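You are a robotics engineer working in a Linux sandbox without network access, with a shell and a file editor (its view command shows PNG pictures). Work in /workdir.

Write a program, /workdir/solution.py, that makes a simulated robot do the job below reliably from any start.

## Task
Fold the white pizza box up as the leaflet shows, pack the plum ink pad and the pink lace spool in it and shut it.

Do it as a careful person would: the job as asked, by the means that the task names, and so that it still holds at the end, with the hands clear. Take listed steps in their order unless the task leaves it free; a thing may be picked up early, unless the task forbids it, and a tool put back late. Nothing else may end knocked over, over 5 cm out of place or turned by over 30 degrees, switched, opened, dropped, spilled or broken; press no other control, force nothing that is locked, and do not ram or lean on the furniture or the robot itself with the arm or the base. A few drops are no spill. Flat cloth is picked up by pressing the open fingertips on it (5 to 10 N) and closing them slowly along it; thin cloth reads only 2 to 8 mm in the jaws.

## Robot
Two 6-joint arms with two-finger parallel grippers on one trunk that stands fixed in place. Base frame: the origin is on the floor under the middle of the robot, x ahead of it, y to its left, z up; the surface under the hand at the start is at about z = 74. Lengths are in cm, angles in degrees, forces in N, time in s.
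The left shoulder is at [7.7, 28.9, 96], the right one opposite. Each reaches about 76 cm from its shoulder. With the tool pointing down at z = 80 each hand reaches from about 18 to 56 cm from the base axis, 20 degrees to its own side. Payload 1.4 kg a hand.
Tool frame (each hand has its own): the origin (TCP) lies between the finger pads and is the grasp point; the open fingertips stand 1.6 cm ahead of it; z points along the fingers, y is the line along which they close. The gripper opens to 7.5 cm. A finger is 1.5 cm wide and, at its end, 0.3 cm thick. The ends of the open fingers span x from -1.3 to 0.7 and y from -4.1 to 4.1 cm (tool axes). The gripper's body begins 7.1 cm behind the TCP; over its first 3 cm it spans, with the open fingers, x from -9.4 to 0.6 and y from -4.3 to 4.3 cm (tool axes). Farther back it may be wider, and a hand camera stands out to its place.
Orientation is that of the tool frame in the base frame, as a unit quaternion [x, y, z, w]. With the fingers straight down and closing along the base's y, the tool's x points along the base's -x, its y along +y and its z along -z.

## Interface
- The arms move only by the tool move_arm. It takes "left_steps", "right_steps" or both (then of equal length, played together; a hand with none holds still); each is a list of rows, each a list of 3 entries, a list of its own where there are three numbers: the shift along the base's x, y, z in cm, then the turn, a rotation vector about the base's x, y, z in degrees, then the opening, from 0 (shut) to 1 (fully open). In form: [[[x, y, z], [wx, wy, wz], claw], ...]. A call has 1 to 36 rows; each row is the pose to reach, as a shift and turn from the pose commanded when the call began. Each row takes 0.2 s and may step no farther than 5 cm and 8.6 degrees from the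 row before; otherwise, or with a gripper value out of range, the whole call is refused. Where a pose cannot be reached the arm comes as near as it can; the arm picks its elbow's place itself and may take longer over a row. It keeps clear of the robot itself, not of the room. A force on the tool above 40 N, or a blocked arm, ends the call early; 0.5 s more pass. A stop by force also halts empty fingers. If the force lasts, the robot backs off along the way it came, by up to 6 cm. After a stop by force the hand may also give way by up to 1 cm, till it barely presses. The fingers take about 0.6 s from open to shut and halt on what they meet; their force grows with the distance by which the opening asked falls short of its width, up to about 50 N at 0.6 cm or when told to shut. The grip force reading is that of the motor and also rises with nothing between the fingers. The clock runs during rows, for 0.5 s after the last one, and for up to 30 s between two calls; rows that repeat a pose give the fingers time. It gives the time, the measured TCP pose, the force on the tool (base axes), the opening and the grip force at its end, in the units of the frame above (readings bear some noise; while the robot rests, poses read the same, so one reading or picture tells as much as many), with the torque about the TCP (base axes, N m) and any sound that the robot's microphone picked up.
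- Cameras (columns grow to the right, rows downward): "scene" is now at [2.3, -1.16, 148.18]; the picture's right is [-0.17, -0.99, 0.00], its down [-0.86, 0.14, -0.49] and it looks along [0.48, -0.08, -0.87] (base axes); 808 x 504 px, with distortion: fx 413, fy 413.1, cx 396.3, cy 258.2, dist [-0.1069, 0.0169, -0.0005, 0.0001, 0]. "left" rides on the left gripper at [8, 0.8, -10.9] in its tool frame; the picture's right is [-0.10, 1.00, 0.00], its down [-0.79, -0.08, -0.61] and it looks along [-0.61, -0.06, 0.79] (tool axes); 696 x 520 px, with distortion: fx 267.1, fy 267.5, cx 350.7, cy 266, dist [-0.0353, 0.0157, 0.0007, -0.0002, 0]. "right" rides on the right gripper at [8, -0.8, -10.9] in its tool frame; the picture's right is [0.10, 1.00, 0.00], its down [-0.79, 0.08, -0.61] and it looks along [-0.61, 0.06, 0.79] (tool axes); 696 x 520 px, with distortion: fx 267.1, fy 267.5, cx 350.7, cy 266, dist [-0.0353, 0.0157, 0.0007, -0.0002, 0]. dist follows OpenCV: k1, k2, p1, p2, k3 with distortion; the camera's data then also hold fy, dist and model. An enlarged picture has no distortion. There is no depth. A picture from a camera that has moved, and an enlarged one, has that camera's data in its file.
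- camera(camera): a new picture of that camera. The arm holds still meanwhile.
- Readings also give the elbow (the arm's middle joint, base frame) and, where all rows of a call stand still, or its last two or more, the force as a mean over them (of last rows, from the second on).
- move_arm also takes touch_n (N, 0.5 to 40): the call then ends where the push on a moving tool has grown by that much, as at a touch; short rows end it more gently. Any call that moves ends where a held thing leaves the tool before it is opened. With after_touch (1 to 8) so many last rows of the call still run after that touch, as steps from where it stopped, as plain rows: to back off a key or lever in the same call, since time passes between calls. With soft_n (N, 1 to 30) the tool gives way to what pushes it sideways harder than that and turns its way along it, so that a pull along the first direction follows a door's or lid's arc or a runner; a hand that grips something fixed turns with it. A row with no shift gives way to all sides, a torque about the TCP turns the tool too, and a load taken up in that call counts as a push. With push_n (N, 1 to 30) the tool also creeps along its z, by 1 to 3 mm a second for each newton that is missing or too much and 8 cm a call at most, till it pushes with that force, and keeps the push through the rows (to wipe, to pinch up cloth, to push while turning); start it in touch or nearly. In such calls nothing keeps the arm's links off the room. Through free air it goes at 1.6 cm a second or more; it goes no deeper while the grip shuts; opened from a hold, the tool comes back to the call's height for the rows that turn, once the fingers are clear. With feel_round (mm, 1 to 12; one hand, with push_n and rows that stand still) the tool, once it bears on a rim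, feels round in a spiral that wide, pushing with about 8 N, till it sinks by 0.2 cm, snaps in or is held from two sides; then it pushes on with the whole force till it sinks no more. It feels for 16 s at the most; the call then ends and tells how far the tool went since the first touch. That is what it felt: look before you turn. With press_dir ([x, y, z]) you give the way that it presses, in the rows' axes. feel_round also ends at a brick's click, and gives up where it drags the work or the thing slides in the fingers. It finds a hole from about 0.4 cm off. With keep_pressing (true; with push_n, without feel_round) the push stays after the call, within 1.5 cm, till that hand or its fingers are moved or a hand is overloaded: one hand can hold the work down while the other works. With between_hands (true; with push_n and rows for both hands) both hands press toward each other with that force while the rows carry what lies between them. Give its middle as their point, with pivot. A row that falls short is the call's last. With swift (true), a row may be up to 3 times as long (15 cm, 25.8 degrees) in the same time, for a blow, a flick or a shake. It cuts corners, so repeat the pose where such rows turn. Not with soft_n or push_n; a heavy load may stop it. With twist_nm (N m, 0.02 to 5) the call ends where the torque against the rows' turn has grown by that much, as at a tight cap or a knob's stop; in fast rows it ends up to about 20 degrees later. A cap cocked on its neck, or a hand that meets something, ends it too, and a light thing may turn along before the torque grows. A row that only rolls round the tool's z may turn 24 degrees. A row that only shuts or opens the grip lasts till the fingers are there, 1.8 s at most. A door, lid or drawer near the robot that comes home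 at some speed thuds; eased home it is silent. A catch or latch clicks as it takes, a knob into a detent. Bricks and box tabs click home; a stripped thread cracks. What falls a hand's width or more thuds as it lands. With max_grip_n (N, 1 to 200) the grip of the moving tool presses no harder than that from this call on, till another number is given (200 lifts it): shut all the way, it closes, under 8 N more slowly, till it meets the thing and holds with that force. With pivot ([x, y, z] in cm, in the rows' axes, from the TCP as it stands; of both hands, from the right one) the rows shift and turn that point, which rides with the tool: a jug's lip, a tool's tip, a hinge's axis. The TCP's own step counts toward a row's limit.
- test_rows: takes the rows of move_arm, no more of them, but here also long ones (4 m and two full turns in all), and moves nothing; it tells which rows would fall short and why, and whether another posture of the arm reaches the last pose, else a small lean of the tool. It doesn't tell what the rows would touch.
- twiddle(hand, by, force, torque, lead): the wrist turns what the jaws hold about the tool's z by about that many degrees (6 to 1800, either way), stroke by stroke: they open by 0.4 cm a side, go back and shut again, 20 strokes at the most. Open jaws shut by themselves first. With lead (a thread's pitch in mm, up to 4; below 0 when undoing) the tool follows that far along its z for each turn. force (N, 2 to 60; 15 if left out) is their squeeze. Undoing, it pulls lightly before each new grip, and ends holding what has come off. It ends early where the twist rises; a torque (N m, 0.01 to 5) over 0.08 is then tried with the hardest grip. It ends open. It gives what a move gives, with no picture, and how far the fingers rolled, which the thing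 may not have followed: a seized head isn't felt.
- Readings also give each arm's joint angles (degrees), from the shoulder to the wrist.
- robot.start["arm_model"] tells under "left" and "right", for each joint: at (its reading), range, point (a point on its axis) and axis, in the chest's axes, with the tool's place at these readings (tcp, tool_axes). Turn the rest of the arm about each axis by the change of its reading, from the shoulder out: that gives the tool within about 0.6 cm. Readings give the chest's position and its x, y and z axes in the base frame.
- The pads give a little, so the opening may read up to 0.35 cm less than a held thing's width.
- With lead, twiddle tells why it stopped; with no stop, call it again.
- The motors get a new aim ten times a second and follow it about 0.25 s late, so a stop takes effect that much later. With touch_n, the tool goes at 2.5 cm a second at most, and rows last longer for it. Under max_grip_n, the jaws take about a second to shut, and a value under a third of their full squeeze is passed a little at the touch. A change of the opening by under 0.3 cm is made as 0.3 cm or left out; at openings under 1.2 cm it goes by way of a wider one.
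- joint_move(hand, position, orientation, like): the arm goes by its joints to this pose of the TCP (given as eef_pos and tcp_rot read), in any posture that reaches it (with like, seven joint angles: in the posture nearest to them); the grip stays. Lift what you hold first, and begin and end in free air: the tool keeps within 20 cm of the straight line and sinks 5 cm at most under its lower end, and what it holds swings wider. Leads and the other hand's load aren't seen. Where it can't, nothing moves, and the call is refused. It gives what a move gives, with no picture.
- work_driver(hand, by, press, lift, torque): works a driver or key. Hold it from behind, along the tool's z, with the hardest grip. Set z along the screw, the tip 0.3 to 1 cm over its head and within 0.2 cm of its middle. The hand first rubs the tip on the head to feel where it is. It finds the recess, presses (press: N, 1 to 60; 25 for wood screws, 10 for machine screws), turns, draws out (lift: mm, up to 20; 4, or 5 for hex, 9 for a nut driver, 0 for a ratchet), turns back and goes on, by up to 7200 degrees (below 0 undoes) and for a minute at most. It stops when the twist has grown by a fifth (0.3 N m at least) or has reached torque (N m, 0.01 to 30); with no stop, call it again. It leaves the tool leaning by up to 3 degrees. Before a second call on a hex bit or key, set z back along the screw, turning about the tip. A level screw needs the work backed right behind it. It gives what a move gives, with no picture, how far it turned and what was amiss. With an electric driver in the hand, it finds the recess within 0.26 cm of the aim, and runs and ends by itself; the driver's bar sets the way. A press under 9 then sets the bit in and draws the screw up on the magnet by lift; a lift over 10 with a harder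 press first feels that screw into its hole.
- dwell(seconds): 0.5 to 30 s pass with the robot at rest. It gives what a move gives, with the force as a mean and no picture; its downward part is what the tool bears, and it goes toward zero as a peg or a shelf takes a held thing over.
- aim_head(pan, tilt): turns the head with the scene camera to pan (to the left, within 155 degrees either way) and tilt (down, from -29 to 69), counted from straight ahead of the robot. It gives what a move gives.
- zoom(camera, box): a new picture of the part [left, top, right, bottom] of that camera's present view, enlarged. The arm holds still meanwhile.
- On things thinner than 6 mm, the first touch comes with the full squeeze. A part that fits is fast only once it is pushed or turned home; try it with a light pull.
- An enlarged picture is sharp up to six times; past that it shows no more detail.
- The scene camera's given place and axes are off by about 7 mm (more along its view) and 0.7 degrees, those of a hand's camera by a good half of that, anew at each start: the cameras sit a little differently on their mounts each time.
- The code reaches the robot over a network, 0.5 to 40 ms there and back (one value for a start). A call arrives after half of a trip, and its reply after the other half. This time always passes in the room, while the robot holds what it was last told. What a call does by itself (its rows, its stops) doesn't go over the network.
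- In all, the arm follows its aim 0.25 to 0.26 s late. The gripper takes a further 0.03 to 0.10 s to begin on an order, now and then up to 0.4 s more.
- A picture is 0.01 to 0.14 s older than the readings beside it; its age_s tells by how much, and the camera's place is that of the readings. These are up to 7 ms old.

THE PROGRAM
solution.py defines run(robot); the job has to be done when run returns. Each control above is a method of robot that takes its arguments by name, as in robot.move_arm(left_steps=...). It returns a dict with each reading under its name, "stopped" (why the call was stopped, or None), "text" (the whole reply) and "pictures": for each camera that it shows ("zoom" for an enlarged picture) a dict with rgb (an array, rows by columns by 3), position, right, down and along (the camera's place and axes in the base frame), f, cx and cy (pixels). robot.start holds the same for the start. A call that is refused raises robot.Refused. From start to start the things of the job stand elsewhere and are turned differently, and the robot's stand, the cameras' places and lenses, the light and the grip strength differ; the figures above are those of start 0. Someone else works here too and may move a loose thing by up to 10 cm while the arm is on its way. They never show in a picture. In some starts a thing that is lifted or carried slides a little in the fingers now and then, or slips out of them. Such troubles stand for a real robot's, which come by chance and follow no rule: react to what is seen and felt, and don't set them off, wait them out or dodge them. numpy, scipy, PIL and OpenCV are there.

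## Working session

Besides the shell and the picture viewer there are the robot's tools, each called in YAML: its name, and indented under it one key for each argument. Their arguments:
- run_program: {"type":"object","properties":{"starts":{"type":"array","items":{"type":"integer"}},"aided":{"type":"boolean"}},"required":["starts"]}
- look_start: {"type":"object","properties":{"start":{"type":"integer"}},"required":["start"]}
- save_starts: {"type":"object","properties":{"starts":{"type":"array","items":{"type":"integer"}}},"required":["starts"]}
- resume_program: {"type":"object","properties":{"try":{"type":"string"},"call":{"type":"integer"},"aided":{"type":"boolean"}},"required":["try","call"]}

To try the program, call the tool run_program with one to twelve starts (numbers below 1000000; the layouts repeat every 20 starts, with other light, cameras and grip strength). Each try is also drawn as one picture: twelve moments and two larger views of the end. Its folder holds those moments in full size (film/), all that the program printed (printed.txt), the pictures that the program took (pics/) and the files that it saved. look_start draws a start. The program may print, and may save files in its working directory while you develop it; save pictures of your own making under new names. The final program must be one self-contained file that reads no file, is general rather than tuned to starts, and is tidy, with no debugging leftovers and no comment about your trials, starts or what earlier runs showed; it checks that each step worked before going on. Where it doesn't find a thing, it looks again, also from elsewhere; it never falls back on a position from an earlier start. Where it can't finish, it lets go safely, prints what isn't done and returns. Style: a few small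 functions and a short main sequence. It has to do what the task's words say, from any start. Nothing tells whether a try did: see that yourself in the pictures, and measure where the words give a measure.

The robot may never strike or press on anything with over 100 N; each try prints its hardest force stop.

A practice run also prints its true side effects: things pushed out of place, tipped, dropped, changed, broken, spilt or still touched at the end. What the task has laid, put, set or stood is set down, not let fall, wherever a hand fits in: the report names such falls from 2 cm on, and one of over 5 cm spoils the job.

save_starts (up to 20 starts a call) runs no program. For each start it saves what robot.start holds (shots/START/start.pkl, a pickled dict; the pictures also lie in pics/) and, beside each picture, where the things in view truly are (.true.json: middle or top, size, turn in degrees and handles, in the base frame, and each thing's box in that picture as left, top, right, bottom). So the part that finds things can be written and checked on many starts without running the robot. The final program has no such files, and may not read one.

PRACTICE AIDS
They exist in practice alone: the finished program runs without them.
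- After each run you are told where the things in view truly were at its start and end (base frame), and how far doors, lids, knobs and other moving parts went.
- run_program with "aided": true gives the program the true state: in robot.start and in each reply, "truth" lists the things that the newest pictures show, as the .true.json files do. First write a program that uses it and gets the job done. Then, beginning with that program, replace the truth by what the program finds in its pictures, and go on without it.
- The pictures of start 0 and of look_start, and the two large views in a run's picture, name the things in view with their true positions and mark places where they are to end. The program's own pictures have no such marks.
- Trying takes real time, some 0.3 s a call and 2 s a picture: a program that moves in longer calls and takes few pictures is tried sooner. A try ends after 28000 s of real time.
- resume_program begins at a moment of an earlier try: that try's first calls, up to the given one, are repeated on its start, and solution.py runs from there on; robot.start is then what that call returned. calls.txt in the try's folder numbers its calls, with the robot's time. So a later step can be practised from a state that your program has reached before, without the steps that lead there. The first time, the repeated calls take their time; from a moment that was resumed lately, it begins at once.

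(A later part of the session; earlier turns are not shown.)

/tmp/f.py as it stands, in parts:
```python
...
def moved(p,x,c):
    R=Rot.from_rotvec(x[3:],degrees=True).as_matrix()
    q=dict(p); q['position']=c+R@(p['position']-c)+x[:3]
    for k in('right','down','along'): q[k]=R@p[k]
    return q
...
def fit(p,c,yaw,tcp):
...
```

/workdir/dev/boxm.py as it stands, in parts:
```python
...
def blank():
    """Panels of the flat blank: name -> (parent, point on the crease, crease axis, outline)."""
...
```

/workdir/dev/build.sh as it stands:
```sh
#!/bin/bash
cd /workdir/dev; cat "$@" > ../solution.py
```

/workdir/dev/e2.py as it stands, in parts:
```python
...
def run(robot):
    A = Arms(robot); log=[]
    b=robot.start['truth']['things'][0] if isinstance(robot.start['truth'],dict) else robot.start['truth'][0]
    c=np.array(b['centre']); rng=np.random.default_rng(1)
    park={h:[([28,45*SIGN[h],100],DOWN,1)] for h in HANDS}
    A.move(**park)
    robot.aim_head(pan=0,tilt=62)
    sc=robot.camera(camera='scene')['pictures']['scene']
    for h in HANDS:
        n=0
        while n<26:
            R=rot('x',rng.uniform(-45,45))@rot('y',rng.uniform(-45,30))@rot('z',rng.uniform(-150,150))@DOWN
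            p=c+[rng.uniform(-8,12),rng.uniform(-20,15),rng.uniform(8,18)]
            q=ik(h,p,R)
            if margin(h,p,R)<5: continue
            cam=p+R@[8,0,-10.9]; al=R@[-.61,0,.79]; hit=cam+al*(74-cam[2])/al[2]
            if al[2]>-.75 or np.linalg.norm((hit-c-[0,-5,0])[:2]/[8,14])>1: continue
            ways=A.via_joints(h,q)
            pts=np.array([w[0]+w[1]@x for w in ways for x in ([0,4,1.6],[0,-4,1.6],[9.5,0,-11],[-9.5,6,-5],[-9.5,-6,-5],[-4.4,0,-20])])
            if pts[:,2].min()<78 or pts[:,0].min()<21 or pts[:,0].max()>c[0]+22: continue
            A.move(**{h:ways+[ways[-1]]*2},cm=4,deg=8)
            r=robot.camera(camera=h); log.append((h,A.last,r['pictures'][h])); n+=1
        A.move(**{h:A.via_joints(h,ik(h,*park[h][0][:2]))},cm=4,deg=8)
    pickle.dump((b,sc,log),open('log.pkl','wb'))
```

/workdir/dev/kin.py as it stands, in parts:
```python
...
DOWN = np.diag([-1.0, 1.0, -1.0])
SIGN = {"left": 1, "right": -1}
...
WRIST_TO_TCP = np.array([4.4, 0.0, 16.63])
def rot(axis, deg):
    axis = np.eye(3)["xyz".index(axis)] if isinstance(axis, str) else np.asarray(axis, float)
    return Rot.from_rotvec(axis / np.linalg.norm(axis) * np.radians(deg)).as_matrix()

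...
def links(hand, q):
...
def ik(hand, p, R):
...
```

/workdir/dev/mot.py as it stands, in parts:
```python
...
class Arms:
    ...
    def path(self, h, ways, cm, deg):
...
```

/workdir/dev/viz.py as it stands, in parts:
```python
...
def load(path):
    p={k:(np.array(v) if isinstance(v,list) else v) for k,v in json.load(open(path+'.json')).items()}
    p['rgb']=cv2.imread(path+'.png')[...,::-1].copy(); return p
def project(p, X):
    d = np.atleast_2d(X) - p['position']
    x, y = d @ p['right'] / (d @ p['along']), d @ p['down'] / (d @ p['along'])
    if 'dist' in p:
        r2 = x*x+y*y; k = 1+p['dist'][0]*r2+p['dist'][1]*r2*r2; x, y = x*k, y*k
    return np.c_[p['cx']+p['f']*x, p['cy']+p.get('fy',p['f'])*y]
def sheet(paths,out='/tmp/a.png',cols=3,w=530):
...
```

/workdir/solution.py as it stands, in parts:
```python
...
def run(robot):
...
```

```bash
cd /workdir; ls runs; ls runs/* | tail -20; wc solution.py; ps aux | head -20
```

```text
002_start17
003_start17
004_start17
004_start37
solution.py

runs/003_start17:
calls.txt
film
film.png
log.pkl
pics
printed.txt
solution.py

runs/004_start17:
pics
printed.txt
solution.py

runs/004_start37:
pics
printed.txt
solution.py
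 135  794 6331 solution.py
USER       PID %CPU %MEM    VSZ   RSS TTY      STAT START   TIME COMMAND
root         1  0.2  0.3  64964 12692 ?        S<Ll 21:02   0:23 /process_api --firecracker-init --addr 0.0.0.0:2024 --max-ws-buffer-size 32768 --block-local-connections --log-vsock-port 5002 --control-vsock-port 5001 --listen-vsock-port 2024 --tcp-readiness-only --auth-required
root         2  0.0  0.0      0     0 ?        S    21:02   0:00 [kthreadd]
root         3  0.0  0.0      0     0 ?        S    21:02   0:00 [pool_workqueue_release]
root         4  0.0  0.0      0     0 ?        I<   21:02   0:00 [kworker/R-rcu_gp]
root         5  0.0  0.0      0     0 ?        I<   21:02   0:00 [kworker/R-sync_wq]
root         6  0.0  0.0      0     0 ?        I<   21:02   0:00 [kworker/R-kvfree_rcu_reclaim]
root         7  0.0  0.0      0     0 ?        I<   21:02   0:00 [kworker/R-slub_flushwq]
root         8  0.0  0.0      0     0 ?        I<   21:02   0:00 [kworker/R-netns]
root        10  0.0  0.0      0     0 ?        I<   21:02   0:00 [kworker/0:0H-kblockd]
root        11  0.0  0.0      0     0 ?        I    21:02   0:00 [kworker/0:1-virtio_vsock]
root        13  0.0  0.0      0     0 ?        I<   21:02   0:00 [kworker/R-mm_percpu_wq]
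root        14  0.0  0.0      0     0 ?        S    21:02   0:00 [ksoftirqd/0]
root        15  0.0  0.0      0     0 ?        I    21:02   0:00 [rcu_preempt]
root        16  0.0  0.0      0     0 ?        S    21:02   0:00 [rcu_exp_par_gp_kthread_worker/0]
root        17  0.0  0.0      0     0 ?        S    21:02   0:00 [rcu_exp_gp_kthread_worker]
root        18  0.0  0.0      0     0 ?        S    21:02   0:00 [migration/0]
root        19  0.0  0.0      0     0 ?        I<   21:02   0:00 [kworker/R-vmap_drain]
root        20  0.0  0.0      0     0 ?        I<   21:02   0:00 [kworker/R-vmap_drain_helpers]
root        21  0.0  0.0      0     0 ?        S    21:02   0:00 [cpuhp/0]
```

```bash
cd /workdir; ls -la --time-style=full-iso runs/004_start17 runs/004_start17/pics runs/004_start37 runs/004_start37/pics | cut -c20- | head -50; cat runs/004_start17/printed.txt | head; cat > /tmp/t.py <<'EOF'
exec(open('/workdir/solution.py').read())
import pickle,time
class Fake:
    def __init__(s): s.start=pickle.load(open('/workdir/shots/17/start.pkl','rb')); s.start['truth']=[{'centre':[36.2,5.1,74.1]}]; s.n=0; s.t=time.time()
    def move_arm(s,**k): return s.start
    def aim_head(s,**k): return s.start
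    def camera(s,**k): s.n+=1; print(s.n,round(time.time()-s.t,1),flush=True); return s.start
run(Fake())
EOF
cd /tmp; timeout 40 python3 /tmp/t.py | tr '\n' ';'
```

```text
agent 4096 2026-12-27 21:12:00.129117489 +0000 .
agent 4096 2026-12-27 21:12:00.337117480 +0000 ..
agent 4096 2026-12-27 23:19:33.424773788 +0000 .link
agent 4096 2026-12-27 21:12:03.353923598 +0000 pics
agent    0 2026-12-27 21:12:00.068385531 +0000 printed.txt
agent 6331 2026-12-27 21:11:59.635790969 +0000 solution.py

cs:

agent   4096 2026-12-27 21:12:03.353923598 +0000 .
agent   4096 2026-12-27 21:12:00.129117489 +0000 ..
agent    272 1970-01-01 00:00:00.000000000 +0000 000_left.json
agent 446895 1970-01-01 00:00:00.000000000 +0000 000_left.png
agent    276 1970-01-01 00:00:00.000000000 +0000 000_right.json
agent 474860 1970-01-01 00:00:00.000000000 +0000 000_right.png
agent    271 1970-01-01 00:00:00.000000000 +0000 000_scene.json
agent 503172 1970-01-01 00:00:00.000000000 +0000 000_scene.png
agent    270 1970-01-01 00:00:00.000000000 +0000 003_scene.json
agent 491644 1970-01-01 00:00:00.000000000 +0000 003_scene.png



agent 4096 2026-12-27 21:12:01.765117416 +0000 .
agent 4096 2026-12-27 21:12:00.337117480 +0000 ..
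agent 4096 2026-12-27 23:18:19.740777097 +0000 .link
agent 4096 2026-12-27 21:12:04.850772122 +0000 pics
agent    0 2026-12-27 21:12:00.780755116 +0000 printed.txt
agent 6331 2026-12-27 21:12:00.344860766 +0000 solution.py

cs:

agent   4096 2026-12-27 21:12:04.850772122 +0000 .
agent   4096 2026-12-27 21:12:01.765117416 +0000 ..
agent    276 1970-01-01 00:00:00.000000000 +0000 000_left.json
agent 454161 1970-01-01 00:00:00.000000000 +0000 000_left.png
agent    276 1970-01-01 00:00:00.000000000 +0000 000_right.json
agent 468054 1970-01-01 00:00:00.000000000 +0000 000_right.png
agent    273 1970-01-01 00:00:00.000000000 +0000 000_scene.json
agent 615616 1970-01-01 00:00:00.000000000 +0000 000_scene.png
agent    270 1970-01-01 00:00:00.000000000 +0000 003_scene.json
agent 602977 1970-01-01 00:00:00.000000000 +0000 003_scene.png
1 0.0;
```

```bash
cd /workdir
cat > dev/wd.py <<'EOF'
import resource
resource.setrlimit(resource.RLIMIT_CPU, (600, 600))
EOF
python3 - <<'EOF'
s=open('/workdir/dev/e2.py').read()
s=s.replace("park={h:[([28,45*SIGN[h],100],DOWN,1)]","park={h:[([32,45*SIGN[h],100],DOWN,1)]")
s=s.replace("        while n<26:\n","        for _ in range(6000):\n            if n>=26: break\n")
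open('/workdir/dev/e2.py','w').write(s)
EOF
dev/build.sh wd.py kin.py mot.py e2.py; cd /tmp;  timeout 60 python3 /tmp/t.py | tr '\n' ';'
```

```text
1 0.0;2 0.0;3 0.0;4 0.1;5 0.1;6 0.1;7 0.1;8 0.1;9 0.2;10 0.2;11 0.2;12 0.2;13 0.3;14 0.3;15 0.3;16 0.3;17 0.3;18 0.3;19 0.3;20 0.4;21 0.4;22 0.4;23 0.4;24 0.4;25 0.4;26 0.4;27 0.4;28 0.4;29 0.5;30 0.5;31 0.5;32 0.5;33 0.5;34 0.5;35 0.5;36 0.5;37 0.6;38 0.6;39 0.6;40 0.6;41 0.6;42 0.6;43 0.6;44 0.6;45 0.7;46 0.7;47 0.7;48 0.7;49 0.7;50 0.7;51 0.7;52 0.7;53 0.8;
```

run_program:
  starts: [17,37]
  aided: true

```text
start 17: the program ran to its end; ended at 273 s after 115 calls; force stops 0; side effects: none; picture: runs/005_start17/film.png
truly, at the start (base frame, cm): white pizza box middle [36.2, 5.1, 74.1], turned 178.0 degrees; plum ink pad middle [47.3, 34.3, 74.8], turned -69.0 degrees; white pizza box inside top [36.2, 4.9, 74.3], turned 178.0 degrees; pink lace spool middle [47.8, -30.7, 74.9], turned -83.0 degrees; white pizza box wall top middle [36.7, 18.2, 74.1], turned to -0.0 degrees (shut 90.0, open 0.0); white pizza box front wall middle [36.6, 15.4, 74.1], turned to -0.0 degrees (shut 90.0, open 0.0); white pizza box inner wall middle [36.8, 20.9, 74.1], turned to 0.0 degrees (shut 90.0, open 0.0); white pizza box lid middle [35.5, -15.0, 74.1], turned to 0.0 degrees (shut 90.0, open 0.0); white pizza box back wall middle [35.8, -5.2, 74.1], turned to -0.0 degrees (shut 90.0, open 0.0); white pizza box right lid wing middle [25.4, -14.9, 74.1], turned to 0.0 degrees (shut 90.0, open 0.0); white pizza box right back ear middle [24.8, -4.8, 74.1], turned to 0.0 degrees (shut 90.0, open 0.0); white pizza box right front ear middle [25.5, 16.0, 74.1], turned to -0.0 degrees (shut 90.0, open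 0.0); white pizza box left front ear middle [47.6, 15.2, 74.1], turned to -0.0 degrees (shut 90.0, open 0.0); white pizza box lid flap middle [35.1, -24.3, 74.1], turned to 0.0 degrees (shut 90.0, open 0.0); white pizza box left lid wing middle [45.5, -15.7, 74.1], turned to 0.0 degrees (shut 90.0, open 0.0); white pizza box left back ear middle [46.9, -5.6, 74.1], turned to 0.0 degrees (shut 90.0, open 0.0)
truly, at the end (base frame, cm): white pizza box middle [36.2, 5.1, 74.1], turned 178.0 degrees; plum ink pad middle [47.3, 34.3, 74.8], turned -69.0 degrees; white pizza box inside top [36.2, 4.9, 74.3], turned 178.0 degrees; pink lace spool middle [47.8, -30.7, 74.9], turned -83.0 degrees; white pizza box lid flap middle [35.1, -24.3, 74.1], turned to 0.0 degrees (shut 90.0, open 0.0); white pizza box inner wall middle [36.8, 20.9, 74.1], turned to 0.0 degrees (shut 90.0, open 0.0); white pizza box wall top middle [36.7, 18.2, 74.1], turned to -0.0 degrees (shut 90.0, open 0.0); white pizza box right front ear middle [25.5, 16.0, 74.1], turned to -0.0 degrees (shut 90.0, open 0.0); white pizza box front wall middle [36.6, 15.4, 74.1], turned to -0.0 degrees (shut 90.0, open 0.0); white pizza box lid middle [35.5, -15.0, 74.1], turned to 0.0 degrees (shut 90.0, open 0.0); pink t-shirt middle [61.5, 55.7, 76.2], its own corners (two of the hem, then the upper outer ends) [[63.8, 50.7, 74.3], [60.9, 56.1, 74.2], [67.7, 59.0, 74.1], [50.0, 51.3, 74.1]], the middle of its top edge [58.0, 60.3, 74.2], 22% lying open; white pizza box right lid wing middle [25.4, -14.9, 74.1], turned to 0.0 degrees (shut 90.0, open 0.0); white pizza box left lid wing middle [45.5, -15.7, 74.1], turned to 0.0 degrees (shut 90.0, open 0.0); white pizza box left front ear middle [47.6, 15.2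, 74.1], turned to -0.0 degrees (shut 90.0, open 0.0)
truly, parts that move: white pizza box wall top turns from 90 (shut) to 0 (open) degrees: -0 at the start, -0 to -0 on the way, -0 at the end; white pizza box front wall turns from 90 (shut) to 0 (open) degrees: -0 at the start, -0 to -0 on the way, -0 at the end; white pizza box inner wall turns from 90 (shut) to 0 (open) degrees: 0 at the start, 0 to 0 on the way, 0 at the end; white pizza box lid turns from 90 (shut) to 0 (open) degrees: 0 at the start, 0 to 0 on the way, 0 at the end; white pizza box back wall turns from 90 (shut) to 0 (open) degrees: -0 at the start, -0 to -0 on the way, -0 at the end; white pizza box right lid wing turns from 90 (shut) to 0 (open) degrees: 0 at the start, 0 to 0 on the way, 0 at the end; white pizza box right back ear turns from 90 (shut) to 0 (open) degrees: 0 at the start, 0 to 0 on the way, 0 at the end; white pizza box right front ear turns from 90 (shut) to 0 (open) degrees: -0 at the start, -0 to -0 on the way, -0 at the end

start 37: the program ran to its end; ended at 274 s after 115 calls; force stops 0; side effects: none; picture: runs/005_start37/film.png
truly, at the start (base frame, cm): white pizza box middle [36.2, 5.1, 74.1], turned 178.0 degrees; plum ink pad middle [47.3, 34.3, 74.8], turned -69.0 degrees; white pizza box inside top [36.2, 4.9, 74.3], turned 178.0 degrees; pink lace spool middle [47.8, -30.7, 74.9], turned -83.0 degrees; white pizza box lid middle [35.4, -15.0, 74.1], turned to 0.0 degrees (shut 90.0, open 0.0); white pizza box back wall middle [35.8, -5.2, 74.1], turned to -0.0 degrees (shut 90.0, open 0.0); white pizza box right lid wing middle [25.4, -15.0, 74.1], turned to 0.0 degrees (shut 90.0, open 0.0); white pizza box right back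 ear middle [24.8, -4.8, 74.1], turned to 0.0 degrees (shut 90.0, open 0.0); white pizza box lid flap middle [35.1, -24.4, 74.1], turned to 0.0 degrees (shut 90.0, open 0.0); white pizza box left lid wing middle [45.5, -15.7, 74.1], turned to 0.0 degrees (shut 90.0, open 0.0); white pizza box left back ear middle [46.9, -5.6, 74.1], turned to 0.0 degrees (shut 90.0, open 0.0); white pizza box right side middle [25.1, 5.5, 74.1], turned to 0.0 degrees (shut 90.0, open 0.0); white pizza box left side middle [47.3, 4.7, 74.1], turned to 0.0 degrees (shut 90.0, open 0.0); white pizza box front wall middle [36.6, 15.4, 74.1], turned to -0.0 degrees (shut 90.0, open 0.0); white pizza box right front ear middle [25.5, 16.0, 74.1], turned to -0.0 degrees (shut 90.0, open 0.0); white pizza box wall top middle [36.7, 18.1, 74.1], turned to -0.0 degrees (shut 90.0, open 0.0)
truly, at the end (base frame, cm): white pizza box middle [36.2, 5.1, 74.1], turned 178.0 degrees; plum ink pad middle [47.3, 34.3, 74.8], turned -69.0 degrees; white pizza box inside top [36.2, 4.9, 74.3], turned 178.0 degrees; pink lace spool middle [47.8, -30.7, 74.9], turned -83.0 degrees; white pizza box lid flap middle [35.1, -24.4, 74.1], turned to 0.0 degrees (shut 90.0, open 0.0); white pizza box inner wall middle [36.8, 20.8, 74.1], turned to 0.0 degrees (shut 90.0, open 0.0); white pizza box wall top middle [36.7, 18.1, 74.1], turned to -0.0 degrees (shut 90.0, open 0.0); white pizza box right front ear middle [25.5, 16.0, 74.1], turned to -0.0 degrees (shut 90.0, open 0.0); white pizza box front wall middle [36.6, 15.4, 74.1], turned to -0.0 degrees (shut 90.0, open 0.0); white pizza box lid middle [35.4, -15.0, 74.1], turned to 0.0 degrees (shut 90.0, open 0.0); pink t-shirt middle [61.5, 55.7, 76.2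], its own corners (two of the hem, then the upper outer ends) [[63.8, 50.6, 74.3], [60.9, 56.1, 74.2], [67.7, 58.9, 74.1], [50.0, 51.3, 74.1]], the middle of its top edge [58.0, 60.2, 74.2], 22% lying open; white pizza box right lid wing middle [25.4, -15.0, 74.1], turned to 0.0 degrees (shut 90.0, open 0.0); white pizza box left lid wing middle [45.5, -15.7, 74.1], turned to 0.0 degrees (shut 90.0, open 0.0); white pizza box left front ear middle [47.6, 15.2, 74.1], turned to -0.0 degrees (shut 90.0, open 0.0)
truly, parts that move: white pizza box lid turns from 90 (shut) to 0 (open) degrees: 0 at the start, 0 to 0 on the way, 0 at the end; white pizza box back wall turns from 90 (shut) to 0 (open) degrees: -0 at the start, -0 to -0 on the way, -0 at the end; white pizza box right lid wing turns from 90 (shut) to 0 (open) degrees: 0 at the start, 0 to 0 on the way, 0 at the end; white pizza box right back ear turns from 90 (shut) to 0 (open) degrees: 0 at the start, 0 to 0 on the way, 0 at the end; white pizza box lid flap turns from 90 (shut) to 0 (open) degrees: 0 at the start, 0 to 0 on the way, 0 at the end; white pizza box left lid wing turns from 90 (shut) to 0 (open) degrees: 0 at the start, 0 to 0 on the way, 0 at the end; white pizza box left back ear turns from 90 (shut) to 0 (open) degrees: 0 at the start, 0 to 0 on the way, 0 at the end; white pizza box right side turns from 90 (shut) to 0 (open) degrees: 0 at the start, 0 to 0 on the way, 0 at the end
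```

```bash
ls /workdir/runs
```

```text
002_start17
003_start17
004_start17
004_start37
005_start17
005_start37
```

```bash
cd /workdir; cp /tmp/f.py dev/flatfit.py; cat > /tmp/g.py <<'EOF'
import sys; sys.path.insert(0,'/workdir/dev')
from flatfit import *
out={}
for run in ('005_start17','005_start37'):
    b,sc,log=pickle.load(open(f'runs/{run}/log.pkl','rb'))
    c=np.array([36.2,5.1,74.14]); res=[]
    for h,r,p in log:
        tcp=np.array(r[h+'_eef_pos']); R=Rot.from_quat(r[h+'_tcp_rot']).as_matrix(); q=np.delete(r[h+'_joint angles'],2)
        x,e,n,u=fit(p,c,-2.2,tcp)
        q0=ik(h,tcp,R); q1=ik(h,tcp+x[:3],Rot.from_rotvec(x[3:],degrees=True).as_matrix()@R)
        res.append((h,q0,tcp,R,x,e,n))
        if q1 is not None and len(res)%2: print(h[0],np.round(q0).astype(int),'dq',np.round(q1-q0,1),np.round(x,1),round(e,2),n)
    out[run]=res
pickle.dump(out,open('/tmp/cal.pkl','wb'))
EOF
timeout 300 python3 /tmp/g.py
```

```text
l [18 45 85 73 59 81] dq [-0.4  5.9 -9.2 10.2  2.5 -1.3] [ 0.3  0.7  0.1  3.5  5.4 -1.8] 0.26 110
l [ 60  30  97  55 129 -37] dq [ 2.2  1.9  0.4 -1.1  5.3 -2. ] [ 0.1 -0.7 -0.   4.7 -3.4 -3.9] 0.67 74
l [ 42  18 119  41 105 -91] dq [-2.4  7.2 -7.4  7.1  2.7 -3.7] [ 1.6  1.3 -0.7  7.2  4.5 -1.3] 0.24 183
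l [38 35 95 60 78 83] dq [-2.   5.6 -7.1  9.2  3.  -3.1] [ 0.7  2.1 -0.5  6.   4.3 -1.7] 0.26 90
l [ 59  44  90  26 110 -89] dq [ 0.9  5.  -6.3  6.2  6.8 -1.9] [ 0.8  0.4 -0.5  8.5 -3.1 -0.5] 0.28 62
l [ 40   9 129  14 104 -83] dq [-2.1  0.5 -0.8  1.6 -3.7 -6.1] [ 0.4  0.2 -0.4  1.2  2.3 -4.8] 0.6 66
l [ 39  24 101  51  74  13] dq [-2.3  6.7 -7.2  8.8  2.9 -3.6] [ 1.1  2.1 -0.9  6.8  4.  -1.2] 0.25 210
l [ 44  42  85  67 100 -58] dq [ -2.2   7.7 -10.9  10.4   3.4  -3.3] [ 1.9  1.5  0.2  7.   4.2 -2. ] 0.24 176
l [ 17   6 134  20  58  71] dq [ 0.2  6.9 -5.4  6.3  2.5 -1.8] [ 0.3  0.4 -2.1  4.7  5.7 -0.9] 0.25 172
l [ 40  25 102  50 112 -64] dq [ 0.6  0.5 -0.8  1.2  0.6  0.3] [-0.1 -0.2  0.2  0.9  0.1 -0.3] 0.39 34
l [ 53  56  59  70 103 -35] dq [  1.3   7.3 -11.4   9.5   6.2   0.9] [ 0.5  0.3  0.2  7.9 -2.  -1.2] 0.26 77
l [33 38 97 42 68 59] dq [-1.4  6.  -8.  10.1  2.7 -3.1] [ 0.5  1.7 -1.1  5.9  4.6 -1.6] 0.25 195
l [ 44  49  69  74  81 111] dq [-1.6  6.4 -9.5 10.7  3.1 -2.8] [ 0.6  2.1 -0.6  6.5  3.8 -2. ] 0.19 128
r [ 22  22 129  14  55  97] dq [ 0.3 -0.8  0.4 -0.6  0.9 -0.9] [ 0.   0.   0.2 -0.4 -1.8  0.8] 0.27 164
r [ 41  12 124  27  90 -94] dq [ 0.2 -0.8  0.7  0.   1.6 -0.9] [-0.  -0.4  0.3 -1.3 -1.2  0.6] 0.25 200
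r [ 35  48  77  69  69 112] dq [-0.  -0.1 -0.2 -0.9  0.9 -0.8] [ 0.4  0.1 -0.1  0.3 -1.6  0.9] 0.21 68
r [ 52  40  83  70 102 -40] dq [ 1.  -0.4  0.6 -0.4  1.4  0.1] [-0.2  0.2  0.2 -0.7 -1.2  1.2] 0.26 120
r [ 61  23  98  61 113 -32] dq [1.3 0.  0.5 0.1 1.7 0.7] [-0.4  0.   0.1 -1.2 -1.3  0.7] 0.25 165
r [ 50  33  98  62 108 -78] dq [ 1.  -0.3  0.3 -0.1  1.6  0.1] [-0.   0.2  0.3 -0.9 -1.3  1.3] 0.25 196
r [ 26  36 104  50  65  46] dq [ 0.8 -0.2 -0.3 -0.3  0.8 -0.5] [ 0.   0.3  0.  -0.2 -1.3  1.3] 0.25 212
r [30 60 55 74 60 20] dq [ 0.8 -0.6  0.2 -0.4  1.2 -0.4] [-0.2  0.2  0.1 -0.5 -1.4  1.4] 0.25 142
r [ 55  14 120  27 121 -86] dq [ 0.7 -0.3  0.7  0.1  1.9 -0.3] [-0.2 -0.2  0.3 -1.6 -1.2  0.4] 0.24 170
r [ 48  42  79  74 103 -76] dq [ 0.9 -0.3  0.3 -0.2  1.6 -0.1] [-0.   0.2  0.3 -0.9 -1.2  1.4] 0.25 205
r [ 62  41  78  66 107 -62] dq [ 0.8 -0.1  0.6 -0.3  2.   0.1] [-0.1  0.   0.1 -1.1 -1.7  1. ] 0.23 153
r [  44   60   52   78   97 -104] dq [ 0.2 -0.6  1.  -0.9  1.5 -0.6] [ 0.3 -0.1  0.2 -0.7 -1.3  1.1] 0.25 201
r [ 18  33 110  30  56  40] dq [ 0.8 -0.8  0.2  0.1  1.  -0.7] [-0.2  0.2  0.2 -0.7 -1.1  1.2] 0.25 157
l [18 45 86 73 59 81] dq [ -0.4   6.4 -10.   10.    2.8  -1.2] [ 0.7  0.7 -0.2  3.7  4.9 -1.8] 0.24 118
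l [ 60  30  98  54 129 -37] dq [ 1.1  3.9 -0.5  1.1  5.4 -1.1] [ 0.3  0.3 -0.6  7.2 -2.1 -2.2] 0.63 86
l [ 41  18 119  42 105 -91] dq [ 1.3  4.2 -4.3  4.9  3.  -1.8] [ 0.3 -0.2 -0.1  5.7  1.9 -3. ] 0.81 59
l [38 35 96 59 78 83] dq [-2.   6.3 -8.   9.1  3.3 -3.1] [ 1.1  1.9 -0.7  6.1  3.9 -1.7] 0.24 98
l [ 58  44  90  27 109 -89] dq [ 1.6  5.6 -7.7  7.1  6.1 -1.1] [ 0.3 -0.4 -0.5  7.7 -2.5 -0.8] 0.51 66
l [ 40   9 129  14 104 -83] dq [-1.2  1.2  0.6 -1.1 -4.6 -5.4] [-0.  -0.6 -1.2 -0.1  2.3 -5.7] 0.61 70
l [ 39  24 102  50  74  13] dq [-1.7  6.5 -7.1  8.4  2.7 -3. ] [ 1.   1.7 -0.8  6.4  3.9 -1.2] 0.26 216
l [ 44  42  85  67 100 -58] dq [-1.8  6.4 -8.8  9.7  2.9 -3.1] [ 1.3  1.6  0.3  6.8  4.5 -1.9] 0.25 171
l [ 17   6 134  21  58  70] dq [ 0.3  7.1 -6.2  6.3  2.9 -1.5] [ 0.7  0.3 -2.   4.8  5.3 -0.8] 0.28 167
l [ 40  24 102  50 112 -64] dq [ 0.4 -0.  -0.2  1.  -0.9 -0.6] [-0.4 -0.3 -0.  -0.   1.3 -1. ] 0.41 29
l [ 53  56  60  69 102 -35] dq [  1.5   7.4 -11.1   9.5   5.4   1.2] [ 0.2  0.2 -0.   7.7 -1.2 -1.1] 0.27 72
l [33 38 97 42 68 59] dq [-1.1  6.5 -9.  10.2  2.8 -2.8] [ 0.7  1.4 -1.2  5.9  4.2 -1.6] 0.27 185
l [ 44  49  69  74  80 112] dq [ -1.9   7.4 -11.2  11.3   3.6  -3.1] [ 1.1  2.2 -0.7  6.7  3.5 -2.1] 0.23 143
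r [ 22  22 129  14  55  97] dq [ 0.1  0.3 -0.  -0.7  1.3 -0.9] [ 0.3 -0.1 -0.4 -1.  -1.5  0.4] 0.29 147
r [ 41  12 125  27  90 -94] dq [ 0.7 -0.3  1.  -0.8  1.1 -0.1] [-0.2 -0.1 -0.1 -0.7 -0.8  0.5] 0.25 200
r [ 35  48  77  69  68 112] dq [ 2.1 -0.3 -2.5  3.6  4.6  6.8] [-0.1  0.1  0.4 -6.7 -1.1 -3. ] 0.44 67
r [ 52  40  83  70 102 -40] dq [ 0.9 -0.1  1.  -1.6  0.9  0.3] [-0.1  0.3 -0.3  0.  -1.2  0.8] 0.25 128
r [ 61  23  98  61 112 -33] dq [ 1.2  0.3  1.  -1.3  1.4  0.6] [-0.3  0.3 -0.4 -0.4 -1.4  0.7] 0.26 170
r [ 50  33  98  62 108 -78] dq [ 1.1 -0.2  1.1 -1.2  1.   0.4] [-0.3  0.3 -0.2 -0.3 -1.1  1. ] 0.24 184
r [ 26  36 104  50  65  46] dq [ 0.6  0.5 -0.6 -1.   1.3 -0.1] [ 0.4  0.2 -0.5 -0.7 -1.6  0.9] 0.27 205
r [30 61 55 74 60 20] dq [ 0.9 -0.1  0.  -1.3  1.5  0.3] [ 0.1  0.4 -0.3 -0.7 -1.9  0.9] 0.24 133
r [ 55  14 120  27 121 -86] dq [ 0.7  0.1  1.1 -1.1  1.2 -0.2] [-0.3 -0.1 -0.2 -0.8 -0.8  0.5] 0.23 173
r [ 48  42  78  74 103 -76] dq [ 0.9 -0.4  1.3 -1.3  0.9  0.1] [-0.2  0.3 -0.2 -0.2 -1.   1. ] 0.25 189
r [ 62  41  77  67 107 -62] dq [ 1.  -0.1  1.5 -1.6  1.5  0.3] [-0.3  0.2 -0.3 -0.4 -1.5  0.9] 0.25 157
r [  44   59   53   77   97 -103] dq [ 0.4 -1.1  2.8 -2.1  0.8 -0.2] [-0.2 -0.  -0.2 -0.3 -0.8  0.7] 0.24 203
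r [ 18  33 110  30  56  40] dq [ 0.8 -0.1 -0.2 -0.7  1.4 -0.1] [ 0.2  0.2 -0.2 -1.  -1.4  0.6] 0.25 152
```

```bash
cd /workdir; cat > dev/errm.py <<'EOF'
import sys; sys.path.insert(0,'/workdir/dev')
from flatfit import *
def frames(hand,q):
    s=SIGN[hand]; sh,el,wr,w,t,R=links(hand,q)
    Rb=rot('z',-s*q[0]); R2=Rb@rot('y',q[1]); R3=Rb@rot('y',q[1]+q[2]-90); R4=Rb@rot('y',q[1]+q[2]+q[3]-180); R5=R4@rot('x',s*(q[4]-90))
    return [(np.array([6,30*s,92.]),np.eye(3)),(sh,Rb),(el,R2),(wr,R3),(w,R4),(w,R5),(t,R)]
def design(hand,q):
    F=frames(hand,q); t=F[-1][0]; cols=[];names=[]
    for i,(p,R) in enumerate(F):
        for k in range(3):
            cols.append(np.r_[np.cross(R[:,k],t-p)*np.pi/180,R[:,k]]); names.append(f'r{i}{"xyz"[k]}')
        for k in range(3):
            cols.append(np.r_[R[:,k],0,0,0]); names.append(f't{i}{"xyz"[k]}')
    J=[cols[2],cols[7],cols[13],cols[19],cols[24],cols[32]]
    for i in range(6):
        cols.append(J[i]*(q[i]-[40,35,95,50,90,0][i])/57.3); names.append(f's{i+1}')
    return np.array(cols).T,names
EOF
cat > /tmp/g2.py <<'EOF'
import sys; sys.path.insert(0,'/workdir/dev')
from errm import *
import flatfit
out=pickle.load(open('/tmp/cal.pkl','rb'))
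W=np.array([1/.15]*3+[1/.3]*3)
for run in out:
  b,sc,log=pickle.load(open(f'runs/{run}/log.pkl','rb'))
  for h in('left','right'):
    D=[(d,l) for d,l in zip(out[run],log) if d[0]==h]
    X=np.array([d[4] for d,l in D]); good=np.array([d[5]<.3 and d[6]>105 for d,l in D])
    As=np.array([design(h,d[1])[0] for d,l in D]); names=design(h,D[0][0][1])[1]
    pri=np.array([{'r':2,'t':.3,'s':1}[n[0]] for n in names])
    for it in range(2):
        A=(As[good]*W[None,:,None]).reshape(-1,len(names)); y=(X[good]*W).ravel()
        th=np.linalg.solve(A.T@A+np.diag(1/pri**2),A.T@y)
        if it==0:
            for k,(d,l) in enumerate(D):
                x0=As[k]@th; p=moved(l[2],x0,d[2])
                x,e,n,u=fit(p,np.array([36.2,5.1,74.14]),-2.2,d[2]+x0[:3])
                X[k]=np.r_[x0[:3]+x[:3],(Rot.from_rotvec(x[3:],degrees=True)*Rot.from_rotvec(x0[3:],degrees=True)).as_rotvec(degrees=True)]; good[k]=e<.3 and n>80
    res=X-As@th
    print(run,h,good.sum(),'res',res[good].std(0),'raw',X[good].std(0))
    # greedy sparse
    A=(As[good]*W[None,:,None]).reshape(-1,len(names)); y=(X[good]*W).ravel(); S=[]
    for k in range(14):
        best=min((np.linalg.lstsq(A[:,S+[j]],y,rcond=None)[1].sum() or 1e9,j) for j in range(len(names)) if j not in S); S.append(best[1])
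        if k in(5,8,13): print('  ',round(np.sqrt(best[0]/len(y)),2),{names[j]:round(float(v),1) for j,v in zip(S,np.linalg.lstsq(A[:,S],y,rcond=None)[0])})
    pickle.dump((X,good,[d for d,l in D]),open(f'/tmp/cal_{run}_{h}.pkl','wb'))
EOF
timeout 500 python3 /tmp/g2.py
```

```text
005_start17 left 24 res [0.1  0.13 0.11 0.14 0.15 0.21] raw [0.75 0.58 0.71 1.5  0.98 0.38]
   1.61 {'r4y': 6.6, 't0x': 2.2, 'r0x': 2.1, 'r3x': 1.0, 'r5z': -5.6, 'r6z': -4.6}
   1.14 {'r4y': 6.9, 't0x': 2.2, 'r0x': 1.4, 'r3x': 0.3, 'r5z': -6.3, 'r6z': -4.9, 's1': 1.2, 'r4x': 1.1, 't5z': -0.3}
   0.75 {'r4y': 6.9, 't0x': 3.0, 'r0x': 1.3, 'r3x': 0.2, 'r5z': -6.8, 'r6z': -5.3, 's1': 0.7, 'r4x': 1.3, 't5z': 0.1, 's2': -0.2, 't4x': -1.4, 't0y': -0.8, 't2x': 0.5, 't2z': -0.3}
005_start17 right 25 res [0.06 0.07 0.04 0.13 0.13 0.11] raw [0.15 0.19 0.13 0.44 0.22 0.31]
   0.92 {'r2x': -0.3, 't5y': 0.0, 'r0y': -1.6, 'r6z': -0.9, 'r1y': 1.0, 't2y': 0.3}
   0.78 {'r2x': -0.4, 't5y': -0.1, 'r0y': -1.5, 'r6z': -2.7, 'r1y': 0.9, 't2y': 0.3, 's4': -0.6, 'r5z': -1.7, 'r6y': 0.2}
   0.53 {'r2x': -0.3, 't5y': -0.1, 'r0y': -1.6, 'r6z': -2.6, 'r1y': 0.7, 't2y': 0.4, 's4': -0.8, 'r5z': -1.6, 'r6y': 0.5, 't0z': -0.8, 't6x': 0.2, 's5': 0.8, 't4z': 0.6, 's3': -0.3}
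005_start37 left 25 res [0.09 0.13 0.09 0.15 0.16 0.2 ] raw [0.51 0.64 0.7  1.44 0.85 0.35]
   1.4 {'r4y': 5.9, 't0x': 2.6, 'r0x': 2.9, 'r5z': -1.6, 't2x': -0.6, 's1': 1.2}
   1.0 {'r4y': -4.6, 't0x': 2.9, 'r0x': 1.6, 'r5z': -1.6, 't2x': 0.5, 's1': 0.6, 'r4x': 1.1, 'r3y': 11.2, 't0y': -0.5}
   0.71 {'r4y': -2.1, 't0x': 3.0, 'r0x': 1.4, 'r5z': -1.6, 't2x': 0.4, 's1': 0.7, 'r4x': 1.3, 'r3y': 9.0, 't0y': -0.7, 't2z': -0.7, 'r6y': -0.3, 't4z': 0.4, 't6x': -0.1, 's4': -0.5}
005_start37 right 25 res [0.06 0.06 0.04 0.12 0.14 0.12] raw [0.25 0.17 0.12 0.3  0.3  0.2 ]
   1.01 {'r2x': -0.8, 't5y': 0.3, 'r4y': -1.0, 'r0x': -0.7, 't6y': 0.3, 'r5z': 0.4}
   0.66 {'r2x': -0.0, 't5y': 0.3, 'r4y': -0.7, 'r0x': -0.2, 't6y': 0.3, 'r5z': 0.9, 'r1x': -1.1, 't6x': -0.2, 't3z': -0.2}
   0.53 {'r2x': 0.1, 't5y': 0.4, 'r4y': -0.6, 'r0x': -0.1, 't6y': 0.3, 'r5z': 0.9, 'r1x': -0.6, 't6x': -0.2, 't3z': -0.2, 's4': -0.6, 'r4x': -0.7, 'r6y': -0.2, 's1': -0.3, 's3': -0.3}
```

```bash
cd /workdir; cat > /tmp/g3.py <<'EOF'
import sys; sys.path.insert(0,'/workdir/dev')
from errm import *
def rv(v): return Rot.from_rotvec(np.array(v),degrees=True).as_matrix()
def ax(k,a):
    a=np.radians(a);c,s=np.cos(a),np.sin(a);R=np.zeros((len(a),3,3));i,j=(k+1)%3,(k+2)%3
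    R[:,k,k]=1;R[:,i,i]=c;R[:,j,j]=c;R[:,j,i]=s;R[:,i,j]=-s;return R
def model(h,Q,th):
    s=SIGN[h]; E=th[:42].reshape(7,6); sc=th[42:48]; g=th[48:52]; sn=th[52:64]
    L=[links(h,q) for q in Q] if False else None
    a2=np.radians(Q[:,1]);a3=np.radians(Q[:,1]+Q[:,2]-90);a4=np.radians(Q[:,1]+Q[:,2]+Q[:,3]-180)
    m4=-np.sin(a4)*.3; m3=np.cos(a3-.24)*.7+m4; m2=np.sin(a2)+m3
    q=Q+sc*(Q-[40,35,95,50,90,0])/57.3+np.sin(np.radians(Q))*sn[:6]+np.cos(np.radians(Q))*sn[6:]
    q=q+np.c_[0*m2,g[0]*m2,g[1]*m3,g[2]*m4/.3,g[3]*np.sin(np.radians(Q[:,4]-90)),0*m2]
    steps=[([6,30*s,92.],2,-s*q[:,0]),([2,0,4.],1,q[:,1]),([0,0,26.4],1,q[:,2]-90),([24.5,0,6.],1,q[:,3]-90),([0,0,-7.4],0,s*(q[:,4]-90)),([0,0,0.],2,s*q[:,5])]
    R=np.tile(np.eye(3),(len(Q),1,1));p=np.zeros((len(Q),3))
    for e,(t,k,a) in zip(E,steps):
        p=p+R@(np.array(t)+e[3:]);R=R@rv(e[:3])@ax(k,a)
    R=R@DOWN; p=p+R@(WRIST_TO_TCP+E[6,3:]); return p,R@rv(E[6,:3])
def prior(kind):
    E=np.full((7,6),1e-3); E[0]=[.5,.5,3,2,2,2]
    for i,k in zip(range(1,6),(1,1,1,0,2)): E[i,k]=3
    E[6]=[.5,.5,.5,.3,.3,.3]
    if 'L' in kind: E=np.maximum(E,[.4,.4,.4,.15,.15,.15])
    if 'T' in kind: E[0,:2]=2
    return np.r_[E.ravel(),[.5 if 'S' in kind else 1e-3]*6,[.5 if 'G' in kind else 1e-3]*4,[.5 if 'N' in kind else 1e-3]*12]
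def res(h,Q,P,Rm,th):
    p,R=model(h,Q,th); return np.c_[p-P,Rot.from_matrix(R@Rm.transpose(0,2,1)).as_rotvec(degrees=True)]
W=np.array([1/.1]*3+[1/.2]*3)
def solve(h,Q,P,Rm,pr):
    act=pr>.01
    def full(z): th=np.zeros(len(pr)); th[act]=z*pr[act]; return th
    return full(least_squares(lambda z:np.r_[(res(h,Q,P,Rm,full(z))*W).ravel(),z],np.zeros(act.sum()),max_nfev=8).x)
if __name__=='__main__':
 for run in('005_start17','005_start37'):
  for h in('left','right'):
    X,good,D=pickle.load(open(f'/tmp/cal_{run}_{h}.pkl','rb'))
    Q=np.array([d[1] for d in D])[good];P=(np.array([d[2] for d in D])+X[:,:3])[good];Rm=(rv(X[:,3:])@np.array([d[3] for d in D]))[good]
    for kind in('','T','G','L','S','N','LG','LSG','LNG'):
        pr=prior(kind); cv=[]
        for f in range(2):
            m=np.arange(len(Q))%2==f
            cv.append(res(h,Q[~m],P[~m],Rm[~m],solve(h,Q[m],P[m],Rm[m],pr)))
        th=solve(h,Q,P,Rm,pr)
        print(run,h,kind.ljust(4),'cv',np.sqrt((np.vstack(cv)**2).mean(0)),'fit',res(h,Q,P,Rm,th).std(0))
        if kind=='G': E=th[:42].reshape(7,6); print('     base',E[0],'off',E[[1,2,3,4,5],[1,1,1,0,2]],'cam',E[6],'g',th[48:52])
EOF
timeout 500 python3 /tmp/g3.py
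```

```text
005_start17 left      cv [0.15 0.22 0.1  0.24 0.28 0.24] fit [0.12 0.17 0.07 0.17 0.23 0.24]
005_start17 left T    cv [0.15 0.22 0.1  0.24 0.28 0.24] fit [0.12 0.17 0.07 0.17 0.22 0.24]
005_start17 left G    cv [0.13 0.2  0.1  0.2  0.22 0.19] fit [0.1  0.15 0.06 0.15 0.16 0.17]
     base [ 0.51 -1.06 -0.1   2.97 -0.59 -0.69] off [ 0.53 -0.83  7.77  1.41 -1.49] cam [-0.07  0.12 -0.05 -0.02  0.42  0.42] g [ 0.27  0.65  0.89 -0.73]
005_start17 left L    cv [0.13 0.19 0.09 0.26 0.23 0.22] fit [0.09 0.11 0.06 0.18 0.19 0.18]
005_start17 left S    cv [0.14 0.2  0.11 0.21 0.22 0.21] fit [0.11 0.13 0.06 0.15 0.15 0.18]
005_start17 left N    cv [0.13 0.2  0.09 0.19 0.23 0.21] fit [0.1  0.12 0.05 0.15 0.17 0.17]
005_start17 left LG   cv [0.12 0.18 0.09 0.19 0.2  0.19] fit [0.08 0.1  0.06 0.11 0.14 0.16]
005_start17 left LSG  cv [0.12 0.18 0.09 0.2  0.2  0.2 ] fit [0.09 0.1  0.05 0.11 0.14 0.16]
005_start17 left LNG  cv [0.11 0.18 0.07 0.18 0.22 0.2 ] fit [0.08 0.09 0.05 0.11 0.15 0.15]
005_start17 right      cv [0.07 0.11 0.05 0.19 0.25 0.18] fit [0.07 0.09 0.05 0.18 0.19 0.18]
005_start17 right T    cv [0.07 0.11 0.05 0.19 0.25 0.19] fit [0.07 0.09 0.05 0.18 0.19 0.18]
005_start17 right G    cv [0.07 0.1  0.05 0.14 0.2  0.17] fit [0.06 0.08 0.04 0.12 0.14 0.17]
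     base [ 0.01 -1.1   0.18 -0.07  0.24 -0.09] off [ 0.24  0.31 -0.83 -0.64  0.89] cam [-0.1   0.44 -0.08  0.21  0.27 -0.24] g [ 0.22  0.5   0.9  -0.43]
005_start17 right L    cv [0.07 0.11 0.05 0.2  0.24 0.17] fit [0.06 0.08 0.04 0.18 0.18 0.15]
005_start17 right S    cv [0.07 0.1  0.05 0.16 0.21 0.13] fit [0.06 0.08 0.04 0.14 0.15 0.12]
005_start17 right N    cv [0.07 0.1  0.05 0.16 0.21 0.14] fit [0.06 0.08 0.04 0.14 0.14 0.11]
005_start17 right LG   cv [0.07 0.1  0.05 0.14 0.19 0.16] fit [0.06 0.07 0.04 0.13 0.13 0.14]
005_start17 right LSG  cv [0.07 0.1  0.05 0.14 0.19 0.14] fit [0.06 0.07 0.04 0.12 0.13 0.11]
005_start17 right LNG  cv [0.07 0.1  0.05 0.14 0.18 0.14] fit [0.06 0.07 0.04 0.12 0.12 0.1 ]
005_start37 left      cv [0.19 0.23 0.07 0.17 0.3  0.23] fit [0.13 0.18 0.06 0.17 0.24 0.23]
005_start37 left T    cv [0.19 0.23 0.07 0.16 0.3  0.23] fit [0.13 0.18 0.06 0.17 0.24 0.23]
005_start37 left G    cv [0.17 0.21 0.07 0.18 0.23 0.18] fit [0.11 0.15 0.06 0.16 0.17 0.17]
     base [ 0.56 -0.97 -0.06  2.91 -0.5  -0.67] off [ 0.42 -0.82  7.85  1.44 -1.47] cam [ 0.17 -0.24  0.06 -0.14 -0.09  0.47] g [ 0.26  0.57  0.98 -0.73]
005_start37 left L    cv [0.16 0.2  0.06 0.17 0.26 0.22] fit [0.09 0.11 0.05 0.18 0.2  0.17]
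005_start37 left S    cv [0.17 0.2  0.08 0.16 0.23 0.23] fit [0.11 0.13 0.05 0.15 0.16 0.17]
005_start37 left N    cv [0.15 0.21 0.06 0.18 0.25 0.24] fit [0.11 0.12 0.05 0.15 0.18 0.17]
005_start37 left LG   cv [0.15 0.19 0.06 0.18 0.21 0.2 ] fit [0.09 0.1  0.05 0.12 0.15 0.15]
005_start37 left LSG  cv [0.15 0.19 0.06 0.18 0.22 0.22] fit [0.09 0.1  0.05 0.12 0.15 0.15]
005_start37 left LNG  cv [0.14 0.19 0.05 0.19 0.23 0.22] fit [0.08 0.1  0.04 0.12 0.15 0.15]
005_start37 right      cv [0.08 0.09 0.05 0.19 0.2  0.17] fit [0.07 0.08 0.05 0.17 0.18 0.17]
005_start37 right T    cv [0.08 0.09 0.05 0.2  0.2  0.18] fit [0.07 0.08 0.04 0.17 0.18 0.18]
005_start37 right G    cv [0.08 0.07 0.04 0.13 0.16 0.16] fit [0.06 0.07 0.04 0.11 0.15 0.16]
     base [-0.05 -1.01  0.19 -0.06  0.18 -0.15] off [ 0.09  0.3  -0.76 -0.63  0.57] cam [ 0.05 -0.19 -0.08 -0.23  0.29  0.09] g [ 0.24  0.44  0.84 -0.31]
005_start37 right L    cv [0.08 0.09 0.05 0.2  0.19 0.17] fit [0.06 0.06 0.04 0.17 0.17 0.16]
005_start37 right S    cv [0.07 0.08 0.05 0.16 0.17 0.14] fit [0.06 0.06 0.04 0.14 0.15 0.13]
005_start37 right N    cv [0.07 0.08 0.05 0.17 0.17 0.15] fit [0.06 0.06 0.04 0.14 0.14 0.12]
005_start37 right LG   cv [0.08 0.08 0.05 0.14 0.15 0.16] fit [0.06 0.06 0.04 0.12 0.14 0.15]
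005_start37 right LSG  cv [0.07 0.08 0.05 0.14 0.16 0.14] fit [0.06 0.06 0.04 0.12 0.14 0.12]
005_start37 right LNG  cv [0.08 0.08 0.05 0.14 0.16 0.14] fit [0.06 0.06 0.04 0.12 0.13 0.11]
```

```bash
cd /workdir
cp /tmp/g3.py dev/g3.py
cat > /tmp/tip.py <<'EOF'
import sys; sys.path.insert(0,'/workdir/dev')
from viz import *
def ray(p,px):
    K=np.array([[p['f'],0,p['cx']],[0,p.get('fy',p['f']),p['cy']],[0,0,1]])
    x=cv2.undistortPoints(np.array(px,float).reshape(-1,1,2),K,np.array(p.get('dist',np.zeros(5)),float)).reshape(-1,2)
    return x[:,:1]*p['right']+x[:,1:]*p['down']+p['along']
def tip(p,guess):
    x0,y0=int(guess[0])-16,int(guess[1])-16
    g=cv2.resize(p['rgb'][y0:y0+40,x0:x0+32].astype(np.float32).mean(2),None,fx=6,fy=6,interpolation=cv2.INTER_CUBIC)
    lo=np.percentile(g,3); hi=np.median(g[:40]); m=(g<(lo+hi)/2).astype(np.uint8)
    n,l=cv2.connectedComponents(m); k=np.bincount(l[-1][l[-1]>0]).argmax(); ys,xs=np.nonzero(l==k)
    top=ys.min(); return np.array([x0+(xs[ys<top+15].mean()+.5)/6-.5,y0+(top)/6-.5]),g
if __name__=='__main__':
  ims=[];out={'left':[],'right':[]}
  for s in range(20):
    st=pickle.load(open(f'shots/{s}/start.pkl','rb'))
    for h in('left','right'):
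        p=st['pictures'][h];P=np.array(st[h+'_eef_pos']);R=Rot.from_quat(st[h+'_tcp_rot']).as_matrix(); w=st[h+'_width']
        N=np.array([[.45,y*(w/2+.12),1.6] for y in(-1,1)])
        G=project(p,P+N@R.T); T=[tip(p,g) for g in G]; d=ray(p,[t[0] for t in T])@R; c=R.T@(p['position']-P)
        d/=np.hypot(d[:,0],d[:,2])[:,None]; k=(w+.24)/(d[1,1]-d[0,1]); X=c+d*k
        out[h].append(np.r_[X.mean(0),X[1]-X[0]])
        if s<4: ims+= [np.dstack([t[1].clip(0,255).astype(np.uint8)]*3) for t in T]
  for h in out: print(h,np.median(out[h],0),np.std(out[h],0),out[h][17])
  sheet(ims,cols=8,w=150)
EOF
timeout 100 python3 /tmp/tip.py
```

```text
left [ 0.69 -0.08  1.42  0.01  7.74  0.01] [0.32 0.28 0.38 0.03 0.01 0.02] [ 0.73 -0.39  1.21  0.    7.74  0.  ]
right [ 0.69 -0.06  1.54 -0.03  7.74 -0.02] [0.28 0.29 0.4  0.03 0.01 0.02] [ 0.46 -0.28  1.72 -0.06  7.74 -0.04]
```

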